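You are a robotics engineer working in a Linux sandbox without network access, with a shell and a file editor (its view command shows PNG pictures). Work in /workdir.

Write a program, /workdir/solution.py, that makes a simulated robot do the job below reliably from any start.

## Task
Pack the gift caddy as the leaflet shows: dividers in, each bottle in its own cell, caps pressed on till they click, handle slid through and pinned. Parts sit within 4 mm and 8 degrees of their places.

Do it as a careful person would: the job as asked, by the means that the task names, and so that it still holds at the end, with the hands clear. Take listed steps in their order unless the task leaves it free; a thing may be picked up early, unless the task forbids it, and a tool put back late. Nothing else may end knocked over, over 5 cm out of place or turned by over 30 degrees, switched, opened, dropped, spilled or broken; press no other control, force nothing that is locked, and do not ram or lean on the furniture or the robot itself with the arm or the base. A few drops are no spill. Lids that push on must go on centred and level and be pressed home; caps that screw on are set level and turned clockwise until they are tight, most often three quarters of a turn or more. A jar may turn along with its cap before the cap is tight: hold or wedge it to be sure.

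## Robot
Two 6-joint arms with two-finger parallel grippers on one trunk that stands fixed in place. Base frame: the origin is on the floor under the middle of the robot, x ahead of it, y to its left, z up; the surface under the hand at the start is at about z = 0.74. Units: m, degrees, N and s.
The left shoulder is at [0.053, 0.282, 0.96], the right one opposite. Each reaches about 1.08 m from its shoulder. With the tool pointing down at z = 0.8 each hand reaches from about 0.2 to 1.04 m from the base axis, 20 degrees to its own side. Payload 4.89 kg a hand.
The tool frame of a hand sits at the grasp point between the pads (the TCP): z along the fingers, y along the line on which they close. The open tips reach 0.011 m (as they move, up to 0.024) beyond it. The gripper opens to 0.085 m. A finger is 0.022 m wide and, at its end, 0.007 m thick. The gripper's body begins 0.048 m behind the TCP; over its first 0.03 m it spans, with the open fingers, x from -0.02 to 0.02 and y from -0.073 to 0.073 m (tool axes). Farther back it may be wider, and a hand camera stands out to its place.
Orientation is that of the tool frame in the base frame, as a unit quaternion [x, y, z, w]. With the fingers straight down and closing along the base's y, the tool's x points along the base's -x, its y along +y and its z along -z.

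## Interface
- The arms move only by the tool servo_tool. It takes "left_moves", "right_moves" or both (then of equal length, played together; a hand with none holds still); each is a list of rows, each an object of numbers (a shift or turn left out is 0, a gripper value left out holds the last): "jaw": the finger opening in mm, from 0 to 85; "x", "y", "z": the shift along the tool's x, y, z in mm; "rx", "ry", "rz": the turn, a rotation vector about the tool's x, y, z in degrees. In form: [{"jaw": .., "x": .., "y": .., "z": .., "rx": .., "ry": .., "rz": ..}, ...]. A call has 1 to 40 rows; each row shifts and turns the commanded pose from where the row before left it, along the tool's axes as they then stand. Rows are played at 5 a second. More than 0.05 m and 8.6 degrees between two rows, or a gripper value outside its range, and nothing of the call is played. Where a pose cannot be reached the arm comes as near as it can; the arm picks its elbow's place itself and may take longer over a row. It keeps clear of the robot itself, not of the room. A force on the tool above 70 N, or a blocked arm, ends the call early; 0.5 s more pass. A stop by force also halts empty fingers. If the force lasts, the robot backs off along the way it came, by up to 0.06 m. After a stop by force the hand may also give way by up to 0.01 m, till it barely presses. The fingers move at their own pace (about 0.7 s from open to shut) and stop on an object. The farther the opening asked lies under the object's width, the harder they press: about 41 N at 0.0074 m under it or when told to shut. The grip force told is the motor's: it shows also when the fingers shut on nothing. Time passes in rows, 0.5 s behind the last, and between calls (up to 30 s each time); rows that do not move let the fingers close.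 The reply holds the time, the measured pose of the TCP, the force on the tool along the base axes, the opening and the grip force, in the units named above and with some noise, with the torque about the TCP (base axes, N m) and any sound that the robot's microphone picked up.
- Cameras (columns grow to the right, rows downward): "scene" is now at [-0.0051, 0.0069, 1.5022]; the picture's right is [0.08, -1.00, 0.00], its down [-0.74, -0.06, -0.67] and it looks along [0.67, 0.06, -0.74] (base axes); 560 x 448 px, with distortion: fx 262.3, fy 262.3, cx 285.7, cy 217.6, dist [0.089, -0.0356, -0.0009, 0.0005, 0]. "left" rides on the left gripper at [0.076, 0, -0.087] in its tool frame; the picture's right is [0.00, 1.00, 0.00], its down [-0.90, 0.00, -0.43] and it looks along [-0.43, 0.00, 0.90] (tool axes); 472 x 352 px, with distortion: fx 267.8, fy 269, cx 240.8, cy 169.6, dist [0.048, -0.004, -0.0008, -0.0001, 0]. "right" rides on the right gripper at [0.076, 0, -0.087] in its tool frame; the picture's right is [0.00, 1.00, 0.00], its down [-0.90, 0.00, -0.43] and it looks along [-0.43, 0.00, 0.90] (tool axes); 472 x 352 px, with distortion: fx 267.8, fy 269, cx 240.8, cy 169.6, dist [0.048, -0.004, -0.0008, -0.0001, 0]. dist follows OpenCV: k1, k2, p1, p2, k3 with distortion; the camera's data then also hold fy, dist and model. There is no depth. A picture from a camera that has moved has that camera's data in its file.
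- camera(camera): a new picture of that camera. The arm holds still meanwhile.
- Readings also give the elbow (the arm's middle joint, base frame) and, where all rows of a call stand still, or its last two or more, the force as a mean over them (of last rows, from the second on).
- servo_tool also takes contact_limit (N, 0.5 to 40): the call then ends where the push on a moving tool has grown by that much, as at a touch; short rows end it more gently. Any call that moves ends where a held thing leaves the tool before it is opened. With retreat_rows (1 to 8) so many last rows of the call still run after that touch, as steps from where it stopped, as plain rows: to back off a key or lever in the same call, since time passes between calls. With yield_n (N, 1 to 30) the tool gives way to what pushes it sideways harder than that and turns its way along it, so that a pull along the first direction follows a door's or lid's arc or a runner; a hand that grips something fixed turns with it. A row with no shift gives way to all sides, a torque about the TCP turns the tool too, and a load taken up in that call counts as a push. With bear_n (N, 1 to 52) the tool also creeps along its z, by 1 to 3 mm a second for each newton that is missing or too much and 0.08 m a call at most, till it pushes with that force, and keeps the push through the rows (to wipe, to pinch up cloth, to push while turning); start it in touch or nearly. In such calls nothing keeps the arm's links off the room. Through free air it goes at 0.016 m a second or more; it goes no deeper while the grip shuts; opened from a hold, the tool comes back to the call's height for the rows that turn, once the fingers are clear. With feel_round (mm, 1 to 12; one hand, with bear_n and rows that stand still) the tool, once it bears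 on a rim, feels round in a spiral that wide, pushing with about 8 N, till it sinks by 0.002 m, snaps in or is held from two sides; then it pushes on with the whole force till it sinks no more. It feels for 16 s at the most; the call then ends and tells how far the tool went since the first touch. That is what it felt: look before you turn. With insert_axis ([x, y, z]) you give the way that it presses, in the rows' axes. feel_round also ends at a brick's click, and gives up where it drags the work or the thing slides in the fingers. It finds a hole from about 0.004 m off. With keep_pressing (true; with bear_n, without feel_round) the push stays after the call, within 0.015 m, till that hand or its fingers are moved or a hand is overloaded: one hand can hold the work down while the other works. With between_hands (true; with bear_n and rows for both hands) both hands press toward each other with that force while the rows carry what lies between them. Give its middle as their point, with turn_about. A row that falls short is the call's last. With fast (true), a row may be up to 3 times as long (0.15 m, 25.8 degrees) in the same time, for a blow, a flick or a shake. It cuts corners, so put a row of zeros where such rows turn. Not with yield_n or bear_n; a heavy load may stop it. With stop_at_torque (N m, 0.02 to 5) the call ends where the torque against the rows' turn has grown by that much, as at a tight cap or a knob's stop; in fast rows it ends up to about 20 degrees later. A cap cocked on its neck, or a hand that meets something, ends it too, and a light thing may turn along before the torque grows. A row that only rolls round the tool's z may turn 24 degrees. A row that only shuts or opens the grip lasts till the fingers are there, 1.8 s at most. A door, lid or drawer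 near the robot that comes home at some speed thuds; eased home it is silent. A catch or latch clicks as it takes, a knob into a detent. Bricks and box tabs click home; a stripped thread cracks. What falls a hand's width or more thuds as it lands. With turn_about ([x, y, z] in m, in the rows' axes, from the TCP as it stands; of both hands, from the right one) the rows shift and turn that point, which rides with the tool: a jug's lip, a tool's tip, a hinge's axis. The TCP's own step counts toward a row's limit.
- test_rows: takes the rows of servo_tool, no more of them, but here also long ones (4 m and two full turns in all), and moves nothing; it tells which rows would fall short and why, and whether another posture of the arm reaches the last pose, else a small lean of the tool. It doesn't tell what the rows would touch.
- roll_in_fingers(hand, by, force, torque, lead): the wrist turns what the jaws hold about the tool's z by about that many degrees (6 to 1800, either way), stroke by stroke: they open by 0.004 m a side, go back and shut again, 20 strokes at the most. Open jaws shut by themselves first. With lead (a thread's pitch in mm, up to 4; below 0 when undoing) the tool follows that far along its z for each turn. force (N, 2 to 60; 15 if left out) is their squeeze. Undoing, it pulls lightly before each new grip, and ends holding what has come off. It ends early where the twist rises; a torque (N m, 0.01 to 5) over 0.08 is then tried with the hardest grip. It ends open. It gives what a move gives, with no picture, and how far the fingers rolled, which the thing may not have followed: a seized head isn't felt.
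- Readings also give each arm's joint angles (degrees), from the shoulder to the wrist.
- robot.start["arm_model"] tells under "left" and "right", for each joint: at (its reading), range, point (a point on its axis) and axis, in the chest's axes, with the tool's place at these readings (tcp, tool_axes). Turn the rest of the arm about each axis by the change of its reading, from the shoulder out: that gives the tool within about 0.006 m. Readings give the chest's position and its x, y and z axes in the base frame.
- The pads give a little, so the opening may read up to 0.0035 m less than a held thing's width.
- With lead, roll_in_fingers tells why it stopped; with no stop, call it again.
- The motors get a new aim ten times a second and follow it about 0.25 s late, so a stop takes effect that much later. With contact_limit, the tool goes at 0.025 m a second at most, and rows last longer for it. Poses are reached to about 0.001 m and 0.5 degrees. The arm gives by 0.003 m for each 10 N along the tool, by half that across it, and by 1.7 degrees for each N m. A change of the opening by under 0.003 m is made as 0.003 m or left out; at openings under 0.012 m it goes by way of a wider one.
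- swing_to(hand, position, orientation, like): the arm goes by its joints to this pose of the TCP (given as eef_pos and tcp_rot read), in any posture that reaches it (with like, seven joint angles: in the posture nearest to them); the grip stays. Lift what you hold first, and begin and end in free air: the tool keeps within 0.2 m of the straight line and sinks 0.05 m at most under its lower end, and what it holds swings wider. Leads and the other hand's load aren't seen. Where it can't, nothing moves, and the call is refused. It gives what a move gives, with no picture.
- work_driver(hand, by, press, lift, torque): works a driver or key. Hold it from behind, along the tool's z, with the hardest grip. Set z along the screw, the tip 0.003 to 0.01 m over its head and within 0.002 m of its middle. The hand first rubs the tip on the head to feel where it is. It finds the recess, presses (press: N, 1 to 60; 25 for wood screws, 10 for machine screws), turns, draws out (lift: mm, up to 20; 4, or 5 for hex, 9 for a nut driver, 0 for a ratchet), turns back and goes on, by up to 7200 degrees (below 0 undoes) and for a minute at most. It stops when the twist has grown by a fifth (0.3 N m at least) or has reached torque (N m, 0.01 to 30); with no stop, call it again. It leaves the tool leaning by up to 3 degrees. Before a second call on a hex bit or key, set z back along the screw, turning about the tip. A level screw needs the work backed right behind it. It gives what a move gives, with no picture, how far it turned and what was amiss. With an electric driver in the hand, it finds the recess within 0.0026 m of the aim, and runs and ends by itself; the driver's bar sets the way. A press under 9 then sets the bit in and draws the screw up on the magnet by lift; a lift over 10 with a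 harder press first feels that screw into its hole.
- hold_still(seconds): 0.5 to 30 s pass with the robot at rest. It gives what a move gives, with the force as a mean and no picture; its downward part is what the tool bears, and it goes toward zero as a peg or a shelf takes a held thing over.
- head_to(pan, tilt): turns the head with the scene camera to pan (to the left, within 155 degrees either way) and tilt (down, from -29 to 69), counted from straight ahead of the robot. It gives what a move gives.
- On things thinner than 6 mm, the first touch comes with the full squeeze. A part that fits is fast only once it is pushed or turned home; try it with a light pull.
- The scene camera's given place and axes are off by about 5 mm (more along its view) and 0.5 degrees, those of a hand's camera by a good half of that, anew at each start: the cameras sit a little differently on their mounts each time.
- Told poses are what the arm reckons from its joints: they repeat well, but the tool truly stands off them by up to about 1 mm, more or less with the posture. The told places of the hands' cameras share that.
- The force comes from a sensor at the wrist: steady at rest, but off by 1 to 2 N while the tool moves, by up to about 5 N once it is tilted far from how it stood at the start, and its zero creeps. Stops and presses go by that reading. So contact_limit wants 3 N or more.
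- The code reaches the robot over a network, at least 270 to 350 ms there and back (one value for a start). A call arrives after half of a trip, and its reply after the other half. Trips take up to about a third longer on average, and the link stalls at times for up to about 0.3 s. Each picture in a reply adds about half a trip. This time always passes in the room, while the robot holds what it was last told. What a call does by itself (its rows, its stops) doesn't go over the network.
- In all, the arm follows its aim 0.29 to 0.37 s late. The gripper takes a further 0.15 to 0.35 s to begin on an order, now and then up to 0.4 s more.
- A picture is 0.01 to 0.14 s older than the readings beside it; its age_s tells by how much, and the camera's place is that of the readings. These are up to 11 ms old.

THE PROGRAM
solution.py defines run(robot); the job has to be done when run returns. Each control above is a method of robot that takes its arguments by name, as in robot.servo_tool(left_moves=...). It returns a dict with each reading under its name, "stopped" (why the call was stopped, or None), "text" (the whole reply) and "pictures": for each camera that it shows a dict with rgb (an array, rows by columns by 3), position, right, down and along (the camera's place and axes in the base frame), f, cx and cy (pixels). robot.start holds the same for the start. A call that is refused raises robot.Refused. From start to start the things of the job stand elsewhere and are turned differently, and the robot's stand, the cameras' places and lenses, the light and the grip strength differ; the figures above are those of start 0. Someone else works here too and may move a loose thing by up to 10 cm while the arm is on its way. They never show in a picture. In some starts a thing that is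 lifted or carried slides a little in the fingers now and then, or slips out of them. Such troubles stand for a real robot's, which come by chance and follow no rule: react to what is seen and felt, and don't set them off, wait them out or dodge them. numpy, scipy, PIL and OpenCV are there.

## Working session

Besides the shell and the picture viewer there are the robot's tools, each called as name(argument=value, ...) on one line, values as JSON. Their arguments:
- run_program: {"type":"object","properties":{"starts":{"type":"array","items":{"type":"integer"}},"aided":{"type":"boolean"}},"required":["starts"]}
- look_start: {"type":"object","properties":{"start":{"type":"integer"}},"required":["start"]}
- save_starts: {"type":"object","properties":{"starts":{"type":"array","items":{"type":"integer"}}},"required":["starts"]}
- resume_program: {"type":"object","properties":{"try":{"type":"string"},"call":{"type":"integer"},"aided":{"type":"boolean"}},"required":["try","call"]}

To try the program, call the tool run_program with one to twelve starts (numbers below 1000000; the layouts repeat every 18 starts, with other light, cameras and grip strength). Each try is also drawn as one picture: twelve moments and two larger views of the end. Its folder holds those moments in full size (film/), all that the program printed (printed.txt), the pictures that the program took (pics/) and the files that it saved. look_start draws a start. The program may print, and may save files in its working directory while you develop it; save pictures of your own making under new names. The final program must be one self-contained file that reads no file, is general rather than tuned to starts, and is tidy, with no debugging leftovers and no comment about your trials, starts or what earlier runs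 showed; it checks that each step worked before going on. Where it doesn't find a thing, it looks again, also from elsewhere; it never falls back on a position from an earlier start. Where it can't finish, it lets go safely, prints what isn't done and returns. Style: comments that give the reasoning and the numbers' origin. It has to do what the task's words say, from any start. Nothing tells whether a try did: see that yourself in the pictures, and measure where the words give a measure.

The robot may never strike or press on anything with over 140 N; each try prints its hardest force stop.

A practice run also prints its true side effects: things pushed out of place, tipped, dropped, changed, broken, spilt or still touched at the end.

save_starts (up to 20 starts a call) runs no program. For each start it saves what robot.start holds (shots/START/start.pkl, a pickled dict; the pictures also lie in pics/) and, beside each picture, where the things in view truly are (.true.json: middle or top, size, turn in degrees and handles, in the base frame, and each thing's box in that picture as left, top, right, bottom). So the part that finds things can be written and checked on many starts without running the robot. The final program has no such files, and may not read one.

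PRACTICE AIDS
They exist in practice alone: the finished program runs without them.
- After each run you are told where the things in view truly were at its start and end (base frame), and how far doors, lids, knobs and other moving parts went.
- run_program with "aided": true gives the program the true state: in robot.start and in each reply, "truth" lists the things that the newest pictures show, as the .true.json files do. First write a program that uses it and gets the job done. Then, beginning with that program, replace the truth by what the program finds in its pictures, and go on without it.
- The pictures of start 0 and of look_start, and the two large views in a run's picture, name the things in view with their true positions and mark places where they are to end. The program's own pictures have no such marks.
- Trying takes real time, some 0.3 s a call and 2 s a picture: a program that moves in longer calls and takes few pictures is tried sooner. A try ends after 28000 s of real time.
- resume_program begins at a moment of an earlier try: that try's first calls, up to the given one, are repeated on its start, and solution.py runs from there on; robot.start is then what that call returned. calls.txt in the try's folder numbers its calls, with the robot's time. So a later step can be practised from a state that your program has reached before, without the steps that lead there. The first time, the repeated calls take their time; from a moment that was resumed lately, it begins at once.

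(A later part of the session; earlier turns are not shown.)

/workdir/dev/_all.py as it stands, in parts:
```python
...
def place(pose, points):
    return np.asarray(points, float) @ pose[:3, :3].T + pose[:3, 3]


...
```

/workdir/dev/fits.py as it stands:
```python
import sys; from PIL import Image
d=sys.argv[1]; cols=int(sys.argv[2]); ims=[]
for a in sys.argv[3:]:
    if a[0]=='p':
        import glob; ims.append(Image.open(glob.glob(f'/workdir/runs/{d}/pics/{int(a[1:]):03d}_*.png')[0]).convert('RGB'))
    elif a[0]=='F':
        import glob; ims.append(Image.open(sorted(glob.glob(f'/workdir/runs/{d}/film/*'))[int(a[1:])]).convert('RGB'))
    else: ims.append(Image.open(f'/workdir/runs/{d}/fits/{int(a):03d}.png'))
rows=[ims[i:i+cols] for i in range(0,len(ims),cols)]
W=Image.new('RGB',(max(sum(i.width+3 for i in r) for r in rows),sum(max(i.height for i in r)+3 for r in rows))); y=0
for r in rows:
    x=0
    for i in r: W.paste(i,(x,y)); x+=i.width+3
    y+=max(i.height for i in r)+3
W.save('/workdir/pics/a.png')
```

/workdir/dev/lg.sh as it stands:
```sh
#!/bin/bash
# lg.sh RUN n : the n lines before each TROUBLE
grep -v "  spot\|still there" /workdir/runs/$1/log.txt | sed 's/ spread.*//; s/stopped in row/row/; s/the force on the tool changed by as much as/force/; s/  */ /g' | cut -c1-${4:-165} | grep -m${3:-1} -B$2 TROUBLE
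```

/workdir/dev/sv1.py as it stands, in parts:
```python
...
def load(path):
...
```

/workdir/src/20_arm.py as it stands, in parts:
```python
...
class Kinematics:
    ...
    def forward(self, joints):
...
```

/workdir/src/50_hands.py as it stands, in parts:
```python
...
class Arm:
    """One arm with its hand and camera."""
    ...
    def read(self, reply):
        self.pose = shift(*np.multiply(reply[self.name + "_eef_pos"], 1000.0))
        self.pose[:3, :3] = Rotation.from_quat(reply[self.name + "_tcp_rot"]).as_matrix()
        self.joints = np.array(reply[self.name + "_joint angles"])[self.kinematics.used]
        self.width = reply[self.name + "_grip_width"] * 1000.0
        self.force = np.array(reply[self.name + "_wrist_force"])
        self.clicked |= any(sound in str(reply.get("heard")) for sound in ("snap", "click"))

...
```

```bash
cd /workdir && cat > dev/c3.py <<'E'
from rl import *
for run,i in (('011_start1',63),('011_start12',83),('008_start0',51)):
    log=pickle.load(open(f'runs/{run}/log.pkl','rb'))
    class R: start=log[0][2]
    arms=[Arm(R,'left'),Arm(R,'right')]
    for a in arms: a.read(log[i][2])
    def chain(a):
        T,ax,P=a.kinematics.forward(a.joints); pts=[P[0]]+list(P[2:5])+[place(T,(0,0,-238)),place(T,(0,0,-142)),T[:3,3]]
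        print(np.round(P[:5]).tolist(), ax[1].round(2))
        return [np.linspace(a,b,12) for a,b in zip(pts,pts[1:])]
    A,B=map(chain,arms); print(np.array([[cdist(x,y).min() for y in B] for x in A]).round())
log=pickle.load(open('runs/011_start2/log.pkl','rb'))
for i in (33,34,35,36): r=log[i][2]; print(len(log[i][1]['left_moves']),r['stopped'],r['left_eef_pos'],r['left_wrist_force'])
E
python3 dev/c3.py;  for s in 5 10; do echo "--- $s"; dev/lg.sh 011_start$s 52 | grep -v "fit.* caddy 0.9\|hold vs"; done
```

```text
[[60.0, 420.0, 960.0], [42.0, 283.0, 960.0], [180.0, 397.0, 1367.0], [497.0, 354.0, 1139.0], [480.0, 229.0, 1139.0]] [0.13 0.99 0.  ]
[[60.0, -420.0, 960.0], [-67.0, -366.0, 960.0], [124.0, -250.0, 1344.0], [256.0, 59.0, 1142.0], [139.0, 108.0, 1142.0]] [-0.92  0.39  0.  ]
[[650. 374. 302. 218. 218. 252.]
 [649. 345. 343. 247. 247. 256.]
 [630. 281. 281. 304. 245. 214.]
 [630. 281. 281. 304. 245. 214.]
 [681. 357. 357. 402. 339. 254.]
 [700. 362. 362. 419. 342. 248.]]
[[60.0, 420.0, 960.0], [61.0, 282.0, 960.0], [350.0, 414.0, 1271.0], [716.0, 415.0, 1130.0], [716.0, 288.0, 1130.0]] [-0.  1.  0.]
[[60.0, -420.0, 960.0], [-47.0, -333.0, 960.0], [171.0, -272.0, 1342.0], [384.0, -12.0, 1141.0], [286.0, 69.0, 1141.0]] [-0.77  0.63  0.  ]
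[[710. 442. 350. 282. 282. 330.]
 [713. 439. 374. 289. 289. 326.]
 [810. 448. 448. 396. 358. 343.]
 [810. 448. 448. 396. 358. 343.]
 [846. 464. 464. 436. 369. 301.]
 [806. 426. 426. 412. 326. 215.]]
[[60.0, 420.0, 960.0], [39.0, 284.0, 960.0], [204.0, 391.0, 1359.0], [456.0, 353.0, 1061.0], [437.0, 227.0, 1061.0]] [0.15 0.99 0.  ]
[[60.0, -420.0, 960.0], [-66.0, -364.0, 960.0], [132.0, -240.0, 1338.0], [264.0, 56.0, 1118.0], [147.0, 108.0, 1118.0]] [-0.91  0.41  0.  ]
[[635. 374. 301. 218. 218. 255.]
 [635. 330. 328. 234. 228. 218.]
 [623. 250. 250. 265. 190. 139.]
 [623. 250. 250. 265. 190. 139.]
 [665. 318. 318. 358. 286. 195.]
 [690. 337. 337. 391. 305. 195.]]
40 None [0.4963, 0.0777, 0.8898] [-0.5, 0.8, 0.5]
5 stopped in row 5 (left hand): the force on the tool changed by as much as was asked; the commanded pose now lies on the row's line, as far along as the tool got [0.4966, 0.0773, 0.8782] [-0.4, 0.5, -0.6]
40 None [0.4975, 0.0654, 0.9587] [-0.5, 1.1, -3.0]
6 None [0.4978, 0.0651, 0.9838] [-1.0, 1.0, -3.3]
--- 5
[77 176s] fit29 short divider 0.83/269 moved [-1.3 -0. 1.6 -0.1 1.9 0. ]
[77 176s] off [-1.6 -0.7 58.1 -0. 2.1 -0.1]
[78 182s] stop left row 12 (left hand): force [-0.2 0.2 0.5]
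[78 182s] end [-0.4 -0.1 46.4 -0.4 -0.7 -0.1] [-0.2 0.2 0.5]
[79 183s] stop left row 4 (left hand): force w [-0.6 -0.4 0.3]
[79 183s] end [-1.5 -0. 45.6 -0.1 0.3 0.1] [-0.6 -0.4 0.3]
[80 196s] said ['the left tool went since the first touch: [-0.0004, 0.0037, -0.0063]']
[80 196s] stop left row 2 (left hand): it sank and bears again, or is held from two [-0.1 -0.6 0.6]
[80 196s] felt [ 0. 3.5 -23.4]
[81 198s] stop left row 3 (left hand): force w [-0.2 -0.8 0. ]
[81 198s] end [-5.1 -0.8 21.9 0.1 0.5 -0.1] [-0.2 -0.8 0. ]
[84 202s] fit32 short divider 0.80/282 moved [ 1.3 -0. -1. -0.1 -2.3 -0. ]
[84 202s] off [ 1.5 0.2 80.2 -0.4 -0.6 -0.4]
[87 206s] fit35 short divider 0.84/278 moved [-1.2 -0. 1.3 -0. 2.5 -0. ]
[87 206s] off [-0.6 0.1 58. 0.3 2.7 0.1]
[88 212s] stop left row 14 (left hand): force [ 0.2 0.6 -0.2]
[88 212s] end [-0.9 -0.1 44.8 -0.2 -0.5 0.2] [ 0.2 0.6 -0.2]
[89 214s] stop left row 4 (left hand): force w [0.4 2.8 1.9]
[89 214s] end [-0.6 0.2 44.6 -0.2 0.1 0.1] [0.4 2.8 1.9]
[90 219s] said ['the left tool went since the first touch: [0.0011, 0.005, -0.0114]']
[90 219s] stop left row 2 (left hand): it sank and bears again, or is held from two [0.1 0. 1.2]
[90 219s] felt [ 0.3 4.9 -11.7]
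[91 220s] stop left row 3 (left hand): force w [-0.2 -1. 1.3]
[91 220s] end [ 0.6 -0. 37. 0.4 -5.7 0. ] [-0.2 -1. 1.3]
[94 224s] fit38 short divider 0.80/276 moved [ 4.1 -0. 2.5 -0. -5.1 -0. ]
[94 224s] off [ 1.1 -0.1 82.4 -0.1 -1.7 0.2]
[97 229s] fit41 short divider 0.79/256 moved [-0.3 -0.1 -0. -0.1 -0.4 0. ]
[97 229s] off [-0.6 0.3 56.9 -0.1 -0.3 0.2]
[98 234s] stop left row 10 (left hand): force [-0.3 -0.1 0. ]
[98 234s] end [-0.2 -0.3 46. 0.1 -0.4 -0.2] [-0.3 -0.1 0. ]
[99 235s] stop left row 4 (left hand): force w [-0.4 0. 0.5]
[99 235s] end [-1. -0.2 45.2 -0.2 0.6 -0.2] [-0.4 0. 0.5]
[100 240s] said ['the left tool went since the first touch: [0.0002, 0.0034, -0.0103]']
[100 240s] stop left row 2 (left hand): it sank and bears again, or is held from two [ 0.6 -0.1 1. ]
[100 240s] felt [ -0.2 4.5 -11.1]
[101 242s] stop left row 3 (left hand): force w [ 0.1 -1.4 -0.6]
[101 242s] end [ 0.8 -0.9 38. 0.2 -5.2 0.1] [ 0.1 -1.4 -0.6]
[102 245s] TROUBLE the short divider does not go in
--- 10
[96 223s] off [ 0.3 0.2 57. -0. -0.1 -0. ]
[97 228s] stop left row 14 (left hand): force [ 1. 2.4 -1.3]
[97 228s] end [ 0.9 -0.3 40.5 -0.1 -0.4 0. ] [ 1. 2.4 -1.3]
[98 230s] stop left row 4 (left hand): force w [ 0.6 1.8 -1.1]
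[98 230s] end [ 0.8 -0.1 36.6 0.3 -0.3 0.1] [ 0.6 1.8 -1.1]
[99 232s] stop left row 5 (left hand): force w [ 1.3 2.5 -0.8]
[99 232s] end [ 0.7 0.5 28.8 0.1 -0.5 0.1] [ 1.3 2.5 -0.8]
[100 234s] stop left row 5 (left hand): force w [1.1 2.5 0. ]
[100 234s] end [-0.2 -0.4 22.5 0. -0.2 -0. ] [1.1 2.5 0. ]
[101 235s] stop left row 3 (left hand): force w [0.6 2.8 0.9]
[101 235s] end [-0.4 -0.4 22.4 0.2 -0.1 0. ] [0.6 2.8 0.9]
[104 239s] fit42 caddy 0.89/398 moved [-1.5 0.8 0.2 0.3 -0.1 0.2]
[104 239s] fit43 short divider 0.53/163 moved [ 1.4 0.1 3.3 -0. -2.5 0.2]
[104 239s] fit44 short divider 0.75/244 moved [ 12.6 0. 11.9 0. -20.2 0.2]
[104 239s] off [ 11. 1.1 92.3 -0.1 -21.1 0. ]
[107 247s] fit47 short divider 0.71/200 moved [-0.2 -0.1 -0.6 -0.1 0.6 0. ]
[107 247s] off [ 0.1 -0.8 56.4 0. 0.2 -0.2]
[108 252s] stop left row 12 (left hand): force [ 0.5 0.6 -1.2]
[108 252s] end [ 0.2 -0.3 44.2 -0. -0.5 -0.1] [ 0.5 0.6 -1.2]
[109 254s] stop left row 7 (left hand): force w [ 0.3 1.2 -1. ]
[109 254s] end [ 0.6 -0.2 41.8 -0. 0.2 0.2] [ 0.3 1.2 -1. ]
[110 256s] stop left row 5 (left hand): force w [ 0.5 0.8 -1. ]
[110 256s] end [ 0.7 -0.6 36. -0. 0.2 0.2] [ 0.5 0.8 -1. ]
[111 258s] stop left row 5 (left hand): force w [ 0.2 0.8 -0.7]
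[111 258s] end [-0.1 0.3 26.9 0.1 -0. 0.2] [ 0.2 0.8 -0.7]
[112 260s] stop left row 5 (left hand): force w [ 0.5 0.9 -0.6]
[112 260s] end [-0.7 0.1 22.1 -0.1 0.2 0.1] [ 0.5 0.9 -0.6]
[115 263s] fit49 caddy 0.89/428 moved [-1. 0.9 -0.1 0.1 -0. 0.1]
[115 263s] fit50 short divider 0.50/146 moved [-1.2 0.1 2.7 0. 0.5 0. ]
[115 263s] fit51 short divider 0.43/133 moved [ 3.3 -0.1 15.2 -0. -11.1 -0.1]
[115 263s] off [ 9.2 -0.6 97.6 -0.3 -14.2 -0.6]
[118 270s] fit54 short divider 0.57/207 moved [ 3.3 0.3 -3.3 0.2 -6.3 0. ]
[118 270s] fit55 short divider 0.59/206 moved [ 5.2 0.3 -7.5 0.3 -12.7 0. ]
[118 270s] off [ 7.3 1.4 51.1 -1.7 -12.4 -0.4]
[119 276s] stop left row 15 (left hand): force [-2.2 -0.5 0. ]
[119 276s] end [ 3.3 -2.1 49.6 -1.9 -7. -0.4] [-2.2 -0.5 0. ]
[120 290s] said ['the left tool went since the first touch: [-0.0056, -0.0016, -0.0088]']
[120 290s] stop left row 2 (left hand): it sank and bears again, or is held from two [-0.1 0.6 0.6]
[120 290s] felt [-5.2 -1.2 -8.6]
[121 292s] stop left row 3 (left hand): force w [-0.2 0. 0.8]
[121 292s] end [-1.2 -2.4 41.2 -1.4 -7.4 -1.2] [-0.2 0. 0.8]
[123 295s] fit56 caddy 0.47/180 moved [ 7.5 1.5 -2.5 0.2 0.1 3.7]
[123 295s] TROUBLE the caddy is not where it was
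```

```bash
cd /workdir && grep -v "  spot" runs/011_start5/log.txt | awk '/=== step 3/,/\[78 /' | cut -c1-150; python3 dev/fits.py 011_start5 3 26 29 32 35 38 41
```

```text
[55 130s] === step 3
[55 130s] plan short divider 5.1 left
[55 130s]   travel right [ 450. -490. 1080.] room 40 h 140 False
[56 135s]   travel left [543.8 479.7 867.7] room 17 h 190 False
[58 140s]     fit16 rack 1.00/99 moved [-0.4  0.2  0.   0.   0.  -0. ] spread [0.1 0.1 0.  0.  0.  0.2]
[58 140s]     fit17 short divider 0.96/126 moved [ 0.   0.2  0.   0.   0.  -0.3] spread [0.3 0.1 0.  0.  0.  0.2]
[61 147s]   grasp [ 0.2  0.1 -0.5 -0.1 -0.1  0.2] w 4.2 [-1.   0.1  0.5]
[62 148s]   travel left [568.3 218.  889.9] room 20 h 190 False
[63 153s] lookout 0.58
[63 153s]   travel right [669.2  82.8 935.6] room 40 h 140 False
[65 157s]     fit18 caddy 0.99/350 moved [ 0.1 -0.1 -0.1 -0.   0.   0. ] spread [0.2 0.1 0.1 0.1 0.1 0.1]
[66 157s]     fit19 caddy 0.94/553 moved [-1.   0.4 -0.3  0.   0.1 -0. ] spread [0.2 0.2 0.2 0.1 0.1 0.1]
[66 157s]     fit20 short divider 0.84/278 moved [ 0.4  0.  -0.6  0.   0.1 -0. ] spread [0.3 0.1 0.2 0.2 0.3 0.2]
[66 157s]     hold vs grip [-0.2 -0.   1.3 -0.  -0.1  0. ]
[66 157s]   off [ 0.6 -0.1 79.6  0.2  0.1 -0. ]
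[68 162s]     fit21 caddy 0.96/296 moved [ 0.2  0.   0.2  0.1  0.  -0. ] spread [0.2 0.1 0.2 0.1 0.1 0.1]
[69 162s]     fit22 caddy 0.94/546 moved [-1.1  0.4 -0.5 -0.   0.1  0. ] spread [0.2 0.2 0.2 0.1 0.1 0.1]
[69 162s]     fit23 short divider 0.76/247 moved [-1.8 -0.1  1.6 -0.1  2.7  0. ] spread [0.4 0.1 0.2 0.2 0.4 0.2]
[69 162s]     hold vs grip [ 2.8 -0.  -0.2 -0.1 -2.8 -0. ]
[69 162s]   off [-1.9 -0.6 58.6 -0.3  2.6  0. ]
[70 167s]    stop left stopped in row 13 (left hand): the force on the tool changed by as much as  [-0.4 -0.5  0.4]
[70 167s]   end [-0.  -0.2 46.3 -0.1 -0.5  0.2] [-0.4 -0.5  0.4]
[71 169s]    stop left stopped in row 4 (left hand): the force on the tool changed by as much as w [-0.3  0.   0.6]
[71 169s]   end [-0.6  0.6 46.1  0.3  0.6  0.2] [-0.3  0.   0.6]
[73 172s]     fit24 caddy 0.99/348 moved [ 0.5  0.  -0.3 -0.  -0.  -0.2] spread [0.2 0.1 0.1 0.1 0.1 0.1]
[74 172s]     fit25 caddy 0.95/558 moved [-1.1  0.3 -0.2 -0.   0.1  0. ] spread [0.2 0.2 0.2 0.1 0.1 0.1]
[74 172s]     fit26 short divider 0.87/286 moved [ 2.4  0.  -0.4  0.1 -4.  -0.1] spread [0.3 0.1 0.2 0.2 0.3 0.2]
[74 172s]     hold vs grip [-0.6 -0.1  0.6 -0.1  1.2  0. ]
[74 172s]   off [ 1.3 -0.3 81.2 -0.  -1.6 -0.2]
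[76 176s]     fit27 caddy 0.94/286 moved [-0.4 -0.   0.4  0.   0.1 -0.1] spread [0.2 0.1 0.2 0.1 0.1 0.1]
[77 176s]     fit28 caddy 0.96/553 moved [-0.7  0.3 -0.6 -0.  -0.   0.1] spread [0.2 0.2 0.2 0.1 0.1 0.1]
[77 176s]     fit29 short divider 0.83/269 moved [-1.3 -0.   1.6 -0.1  1.9  0. ] spread [0.3 0.1 0.2 0.2 0.4 0.2]
[77 176s]     hold vs grip [ 1.7 -0.1 -0.9 -0.1 -0.7  0. ]
[77 176s]   off [-1.6 -0.7 58.1 -0.   2.1 -0.1]
[78 182s]    stop left stopped in row 12 (left hand): the force on the tool changed by as much as  [-0.2  0.2  0.5]
```

View /workdir/pics/a.png

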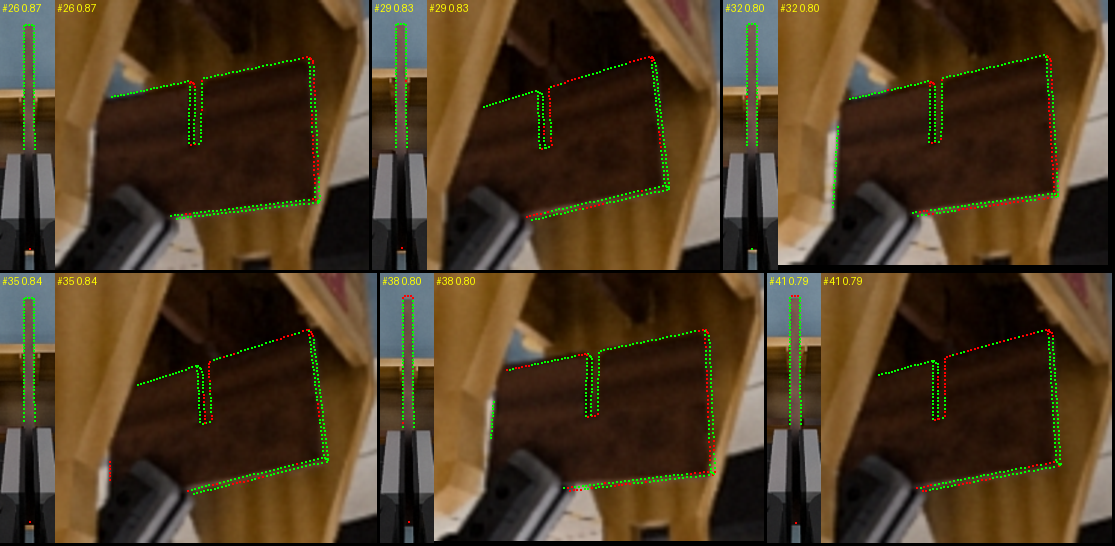

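```bash
cd /workdir && cat > dev/ins.py <<'E'
import sys,re,glob
kind=sys.argv[2]
for f in sorted(glob.glob(f'/workdir/runs/{sys.argv[1]}*/log.txt')):
    for blk in open(f).read().split('=== step')[1:]:
        m=re.search(r'plan (\D*) [\d.]+ (left|right)',blk)
        if not m or kind not in m.group(1): continue
        blk=blk[blk.rindex('plan '):] if 'relocate' in blk else blk
        v=lambda tag:[[float(x) for x in l.split()] for l in re.findall(tag+r' \[([^\]]*)\]',blk)]
        H=v('hold vs grip'); E=v('  end'); lo=re.findall(r'lookout ([\d.]+)',blk)
        print(f.split('/')[-2][4:].replace('start',''),m.group(2)[0],lo[-1:] ,'hold',' '.join(f'({h[0]:.1f},{h[2]:.1f},{h[4]:.1f})' for h in H[:4]),'end',[round(e[0 if kind in('handle','pin') else 2]) for e in E][:8],'T' if 'TROUBLE' in blk else '')
E
python3 dev/ins.py 011 short; python3 dev/ins.py 011 long; python3 dev/ins.py 011 handle;python3 dev/ins.py 011 pin
```

```text
10 l ['0.6'] hold (-0.3,0.3,0.0) (0.4,-0.1,-0.2) (-0.6,0.0,2.2) (0.2,-0.6,1.8) end [46, 45, 1] 
10 l ['0.27'] hold (-0.3,-0.1,-1.6) (0.5,-0.3,-1.4) (-7.6,-1.4,20.4) (-7.4,-1.0,19.8) end [40, 37, 29, 22, 22, 44, 42, 36] T
12 l ['0.58'] hold (-0.4,0.8,-0.1) (0.1,0.7,-0.5) end [0] 
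12 l ['0.55'] hold  end [] T
13 l ['0.62'] hold (0.3,1.4,-0.1) (0.3,0.9,0.0) end [0] 
13 l ['0.36'] hold (0.4,1.0,-0.6) (0.4,0.8,-0.4) end [1] 
14 l ['0.62'] hold (0.7,0.6,0.0) (0.5,0.4,0.3) end [0] 
14 l ['0.4'] hold (0.6,1.9,-3.2) (0.8,1.6,-3.5) end [0] 
3 l ['0.62'] hold (0.1,0.4,-0.4) (0.8,0.9,-1.1) end [1] 
3 l [] hold  end [] T
5 l ['0.58'] hold (-0.2,1.3,-0.1) (2.8,-0.2,-2.8) (-0.6,0.6,1.2) (1.7,-0.9,-0.7) end [46, 46, 46, 46, 22, 45, 45, 37] T
6 l ['0.56'] hold (0.8,-0.3,-0.2) (0.9,-0.5,-0.3) end [1] 
6 l ['0.58'] hold (-0.2,0.0,-0.2) (0.2,-0.3,-0.4) end [0] 
8 l ['0.62'] hold (-0.6,0.7,0.3) (-0.5,0.3,0.6) end [1] 
8 l ['0.27'] hold (-0.3,0.1,0.8) (1.1,-1.1,-0.5) end [1] 
9 l ['0.6'] hold (0.2,-0.5,-0.3) (-0.1,-0.7,-0.1) end [0] 
9 l ['0.27'] hold (-0.4,-0.2,-1.3) (0.9,-0.3,-1.8) end [13, 10, 1] 
1 l ['0.57'] hold (-0.3,0.3,0.0) end [] T
10 l ['0.62'] hold (-0.1,0.5,-0.1) (-0.6,0.7,0.1) end [0] 
12 l ['0.69'] hold (-0.6,0.1,0.2) (-0.4,0.7,-0.0) end [0] 
13 l ['0.58'] hold (-0.4,0.8,-0.2) (0.1,0.1,-0.9) end [0] 
14 l ['0.76'] hold (-0.9,-0.8,0.2) (-0.5,-1.2,-0.0) end [1] 
2 l ['0.78'] hold (-0.6,-0.0,-0.0) end [] T
3 l ['0.71'] hold (-0.7,-0.9,0.1) (0.4,-0.1,-0.2) end [1] 
4 l [] hold  end [] T
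5 l ['0.85'] hold (-0.8,-0.6,0.2) (-0.6,-0.2,0.2) end [0] 
6 l ['0.74'] hold (-0.7,-0.1,-0.2) (-0.8,-0.1,-0.3) end [0] 
8 l ['0.75'] hold (-0.9,0.2,0.0) (-0.1,0.9,-0.5) end [0] 
9 l ['0.74'] hold (-1.0,-0.4,0.0) (-0.6,-1.1,-0.3) end [1] 
6 l ['0.81'] hold (-0.7,1.2,-0.3) (2.7,-0.8,-0.3) end [-3] 
8 l ['0.81'] hold (-1.1,-0.7,0.5) (-0.8,-1.0,0.4) end [-2] 
9 l ['0.8'] hold (-0.7,-0.2,-0.1) (2.9,-2.3,-0.2) end [-3] 
6 l ['0.39'] hold (-0.3,1.3,0.9) (-0.6,1.7,0.9) end [0] 
8 r ['0.67'] hold (-1.6,0.7,1.2) (-1.0,-0.1,0.8) end [0] 
9 l ['0.52'] hold (0.5,0.6,-0.1) (-0.1,1.5,0.1) end [0] 
```

```bash
cd /workdir && echo --- 3; dev/lg.sh 011_start3 7 2; echo --- 4;  dev/lg.sh 011_start4 8; echo --- 6; dev/lg.sh 011_start6 19 | grep -v "stop\|fit"
```

```text
--- 3
[33 77s] down [ 0.1 -0.5 -0.4 -0.1 -0.1 0.1] [ 0. -0.4 -1.5]
[36 80s] fit4 green bottle 0.89/229 moved [ 0.8 -0.5 0. 0. 0. -0. ]
[36 80s] relocate red bottle [ 745. -120.] 0 right
[36 80s] travel right [ 716.4 -115.4 927.9] room 40 h 140 False
[38 86s] fit5 red bottle 0.88/225 moved [0.4 0.1 0. 0. 0. 0. ]
[41 92s] grasp [ 0.3 0.2 -0.5 -0.2 0. 0.3] w 17.7 [ 0.2 -0.4 0.9]
[42 94s] stop right row 3 (right hand): the held thing left the tool; the commanded [ 0. -0.5 0.1]
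[42 94s] TROUBLE the red bottle slipped out of the fingers
--
[120 264s] plan short divider 5.1 left
[120 264s] travel right [ 450. -490. 1080.] room 29 h 140 False
[121 269s] travel left [582.2 433.6 867.7] room 18 h 190 False
[123 274s] fit32 rack 1.00/93 moved [-0. -0.3 0. 0. 0. 0.1]
[123 274s] fit33 short divider 0.98/120 moved [-0.3 -0.1 0. 0. 0. 0.4]
[126 281s] grasp [ 0.1 0.5 -0.3 -0.1 0.3 0.1] w 4.1 [-1.3 2.3 1. ]
[127 282s] stop left row 3 (left hand): the held thing left the tool; the commanded p [-0.9 2.9 1.2]
[127 282s] TROUBLE the short divider slipped out of the fingers
--- 4
[22 26s] === step 2
[22 26s] plan long divider 7.9 left
[22 26s] travel left [533.9 279. 869.6] room 40 h 140 False
[24 57s] fit1 rack 1.00/95 moved [ 0.3 -0.2 0. 0. 0. 0.1]
[24 57s] fit2 long divider 0.75/149 moved [-0.2 0.3 0. 0. 0. 0.4]
[27 64s] grasp [ 0.1 -0.3 -0.2 0.1 -0.1 0.1] w 3.9 [ 0.1 1. -0.2]
[28 65s] travel left [679.3 107.8 983.8] room 18 h 190 False
[29 69s] stop left row 15 (left hand): the held thing left the tool; the commanded [ 0.1 1.5 -1. ]
[29 69s] TROUBLE the long divider slipped out of the fingers
--- 6
[284 674s] end [ 0.1 0.5 9.7 0.1 -0.1 -0.1] [-1.1 0.1 0.7]
[285 691s] said ['the right tool went since the first touch: [-0.0006, 0.0003, -0.0001]']
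[285 691s] felt [-0.6 -0.1 -0.1]
[286 694s] end [-1.3 -0.1 4.7 -0.2 0.2 0.5] [ 0.5 -0.3 0. ]
[287 696s] end [-0.3 -0.9 3.9 0.1 0.3 0.5] [-0.4 0.9 1.1]
[293 706s] press 5.649229689440176 [-1.3 -0.1 1.4] False
[294 707s] press 5.449229689440131 [-1.6 -0.3 5.9] False
[295 709s] press 5.349229689440108 [-1.8 -0.6 9.6] False
[296 710s] press 5.149229689440176 [-2.1 -0.4 13.9] False
[297 712s] press 5.049229689440153 [-2.4 -0.9 18.8] False
[298 714s] press 5.049229689440153 [-2.1 -0.1 22.9] False
[299 715s] press 4.849229689440108 [-1.9 0.3 26.2] False
[300 717s] press 4.649229689440176 [-0.6 0.3 31.7] False
[302 720s] TROUBLE a cap does not click
```

```bash
cd /workdir && wc -l src/*.py && cat src/10_geometry.py src/20_arm.py
```

```text
   97 src/10_geometry.py
  104 src/20_arm.py
  173 src/25_shapes.py
  260 src/30_camera.py
   96 src/40_survey.py
   97 src/50_hands.py
  142 src/55_parts.py
  174 src/60_scene.py
  137 src/70_workshop.py
  133 src/75_planner.py
  287 src/80_job.py
 1700 total
import contextlib
import dataclasses
import functools
import itertools
import math

import cv2
import numpy as np
from scipy import ndimage
from scipy.linalg import block_diag
from scipy.optimize import linear_sum_assignment
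from scipy.spatial import ConvexHull
from scipy.spatial.distance import cdist
from scipy.spatial.transform import Rotation

# ---------------------------------------------------------------------------
# Frames.  Lengths are in mm and angles in degrees throughout; a pose is a
# 4 x 4 matrix.
# ---------------------------------------------------------------------------

TABLE = 740.0  # height of the table top, from the robot's data sheet


def shift(x=0.0, y=0.0, z=0.0):
    pose = np.eye(4)
    pose[:3, 3] = x, y, z
    return pose


def turn(x=0.0, y=0.0, z=0.0):
    """The pose that turns by this rotation vector."""
    pose = np.eye(4)
    pose[:3, :3] = cv2.Rodrigues(np.radians([x, y, z], dtype=float))[0]
    return pose


def nudge(six):
    """The pose of a shift (first three numbers) and a turn (last three)."""
    return shift(*six[:3]) @ turn(*six[3:])


def inverse(pose):
    return np.linalg.inv(pose)


def place(pose, points):
    return np.asarray(points, float) @ pose[:3, :3].T + pose[:3, 3]


def rotvec(pose):
    return Rotation.from_matrix(pose[:3, :3]).as_rotvec(degrees=True)


def gap(a, b):
    """How far two poses lie apart: (distance, angle)."""
    step = inverse(a) @ b
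    return np.linalg.norm(step[:3, 3]), np.linalg.norm(rotvec(step))


def heading(pose):
    return math.degrees(math.atan2(pose[1, 0], pose[0, 0]))


def wrap(angle):
    return (angle + 180.0) % 360.0 - 180.0


def unit(vectors):
    return vectors / np.maximum(np.linalg.norm(vectors, axis=-1, keepdims=True), 1e-9)


def on_table(x, y, yaw=0.0, height=0.0):
    return shift(x, y, TABLE + height) @ turn(z=yaw)


def raised(pose, height):
    return shift(z=height) @ pose


def pointing_down(yaw=0.0, lean=0.0):
    """Tool attitude: fingers down, the camera on the side opposite to `yaw`.

    A positive lean swings the hand about its closing line so that the camera
    rises and comes over the fingertips.
    """
    return turn(z=yaw) @ turn(y=180.0 + lean)


def mean_pose(poses):
    pose = shift(*np.mean(poses, axis=0)[:3, 3])
    pose[:3, :3] = Rotation.from_matrix(np.array(poses)[:, :3, :3]).mean().as_matrix()
    return pose


class Failed(Exception):
    """A step that did not work; the text says which and why."""


# ---------------------------------------------------------------------------
# The arms
# ---------------------------------------------------------------------------

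class Kinematics:
    """Reach of one arm, from the joint axes that the robot tells at the start."""

    def __init__(self, start, name):
        model = start["arm_model"][name]
        chest = shift(*np.multiply(start["chest position"], 1000.0))
        chest[:3, :3] = np.transpose(start["chest axes"])
        # One of the seven listed joints is a placeholder without an axis.
        self.used = [i for i, axis in enumerate(model["axis"]) if any(axis)]
        self.zero = np.array(model["at"])[self.used]
        self.axes = unit(np.array(model["axis"])[self.used]) @ chest[:3, :3].T
        self.points = place(chest, np.array(model["point"])[self.used] * 1000.0)
        tool = shift(*np.multiply(model["tcp"], 1000.0))
        tool[:3, :3] = Rotation.from_matrix(np.transpose(model["tool_axes"])).as_matrix()
        self.tool = chest @ tool
        self.low, self.high = np.array(model["range"])[self.used].T
        # Stay clear of the stretched elbow and of the straight wrist, where a
        # small move of the tool needs a large one of the joints.
        self.low[2] = 8.0
        self.low[4], self.high[4] = 15.0, 165.0

    def forward(self, joints):
        pose, axes, points = np.eye(4), [], []
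        for axis, point, angle in zip(self.axes, self.points, joints - self.zero):
            axes.append(pose[:3, :3] @ axis)
            points.append(place(pose, point))
            step = turn(*(axis * angle))
            step[:3, 3] = point - step[:3, :3] @ point
            pose = pose @ step
        return pose @ self.tool, np.array(axes), np.array(points)

    def solve(self, goal, joints):
        """Joint angles near `joints` that put the tool at `goal`, or None."""
        joints = np.array(joints, float)
        for _ in range(30):
            pose, axes, points = self.forward(joints)
            # A turn counts as the way that it moves a point 200 mm off.
            spin = cv2.Rodrigues(goal[:3, :3] @ pose[:3, :3].T)[0].ravel()
            error = np.r_[goal[:3, 3] - pose[:3, 3], 200.0 * spin]
            if np.linalg.norm(error) < 0.5:
                return joints
            jacobian = np.r_[np.cross(axes, pose[:3, 3] - points).T, 200.0 * axes.T]
            step = np.linalg.solve(jacobian.T @ jacobian + 25.0 * np.eye(6), jacobian.T @ error)
            joints += np.degrees(step) * min(1.0, 0.5 / np.abs(step).max())
            joints[2] = max(joints[2], 2.0)
        return None

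    def posture(self, goal):
        """Joint angles for the tool at `goal`, elbow up as at the start, or None."""
        roll = swing_and_roll(self.tool, goal)[1]
        joints = self.solve(goal @ turn(z=-roll), self.zero)
        if joints is not None:
            joints[5] = wrap(joints[5] + roll * np.sign(self.axes[5] @ self.tool[:3, 2]))
        return joints

    def margin(self, joints):
        """Degrees to the nearest joint limit (below 0: out of reach)."""
        return -90.0 if joints is None else min((joints - self.low).min(), (self.high - joints).min())

    def spine(self, joints):
        """Points along the middle of the forearm and the wrist, and then of the hand."""
        tool, _, points = self.forward(joints)
        # The wrist's last two axes meet 238 mm behind the TCP.
        corner, flange, tip = place(tool, [(0, 0, -238), (0, 0, -180), (0, 0, 0)])
        links = [np.linspace(a, b, count) for a, b, count in (
            (points[2], points[3], 8), (points[3], points[4], 4), (points[4], corner, 4))]
        return np.concatenate(links), np.linspace(flange, tip, 5)


def swing_and_roll(a, b):
    """Split the turn from a to b: a swing of the z axis, and a roll about it."""
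    cross = np.cross(a[:3, 2], b[:3, 2])
    swing = unit(cross) * math.degrees(math.atan2(np.linalg.norm(cross), a[:3, 2] @ b[:3, 2]))
    return swing, heading(inverse(turn(*swing) @ a) @ b)


def line(a, b, step, long_way=False):
    """Poses from a straight to b, `step` apart (a degree counts 4 mm), slower at both ends."""
    swing, roll = swing_and_roll(a, b)
    if long_way:
        roll -= math.copysign(360.0, roll)
    way = b[:3, 3] - a[:3, 3]
    length = max(np.linalg.norm(way), 4.0 * math.hypot(np.linalg.norm(swing), roll))
    count = max(math.ceil(length / step), 1)
    shares = np.minimum((np.arange(count + 1) + 0.5) / count, 1.0)
    return [shift(*(a[:3, 3] + share * way)) @ turn(*(swing * share)) @ shift(*-a[:3, 3]) @ a
            @ turn(z=roll * share) for share in shares]


def rows_through(start, poses):
    """Rows of servo_tool that lead from `start` through these poses."""
    rows = []
    for pose in poses:
        step = inverse(start) @ pose
        values = np.r_[step[:3, 3], rotvec(step)]
        rows.append(dict(zip(("x", "y", "z", "rx", "ry", "rz"), map(float, values))))
        start = pose
    return rows
```

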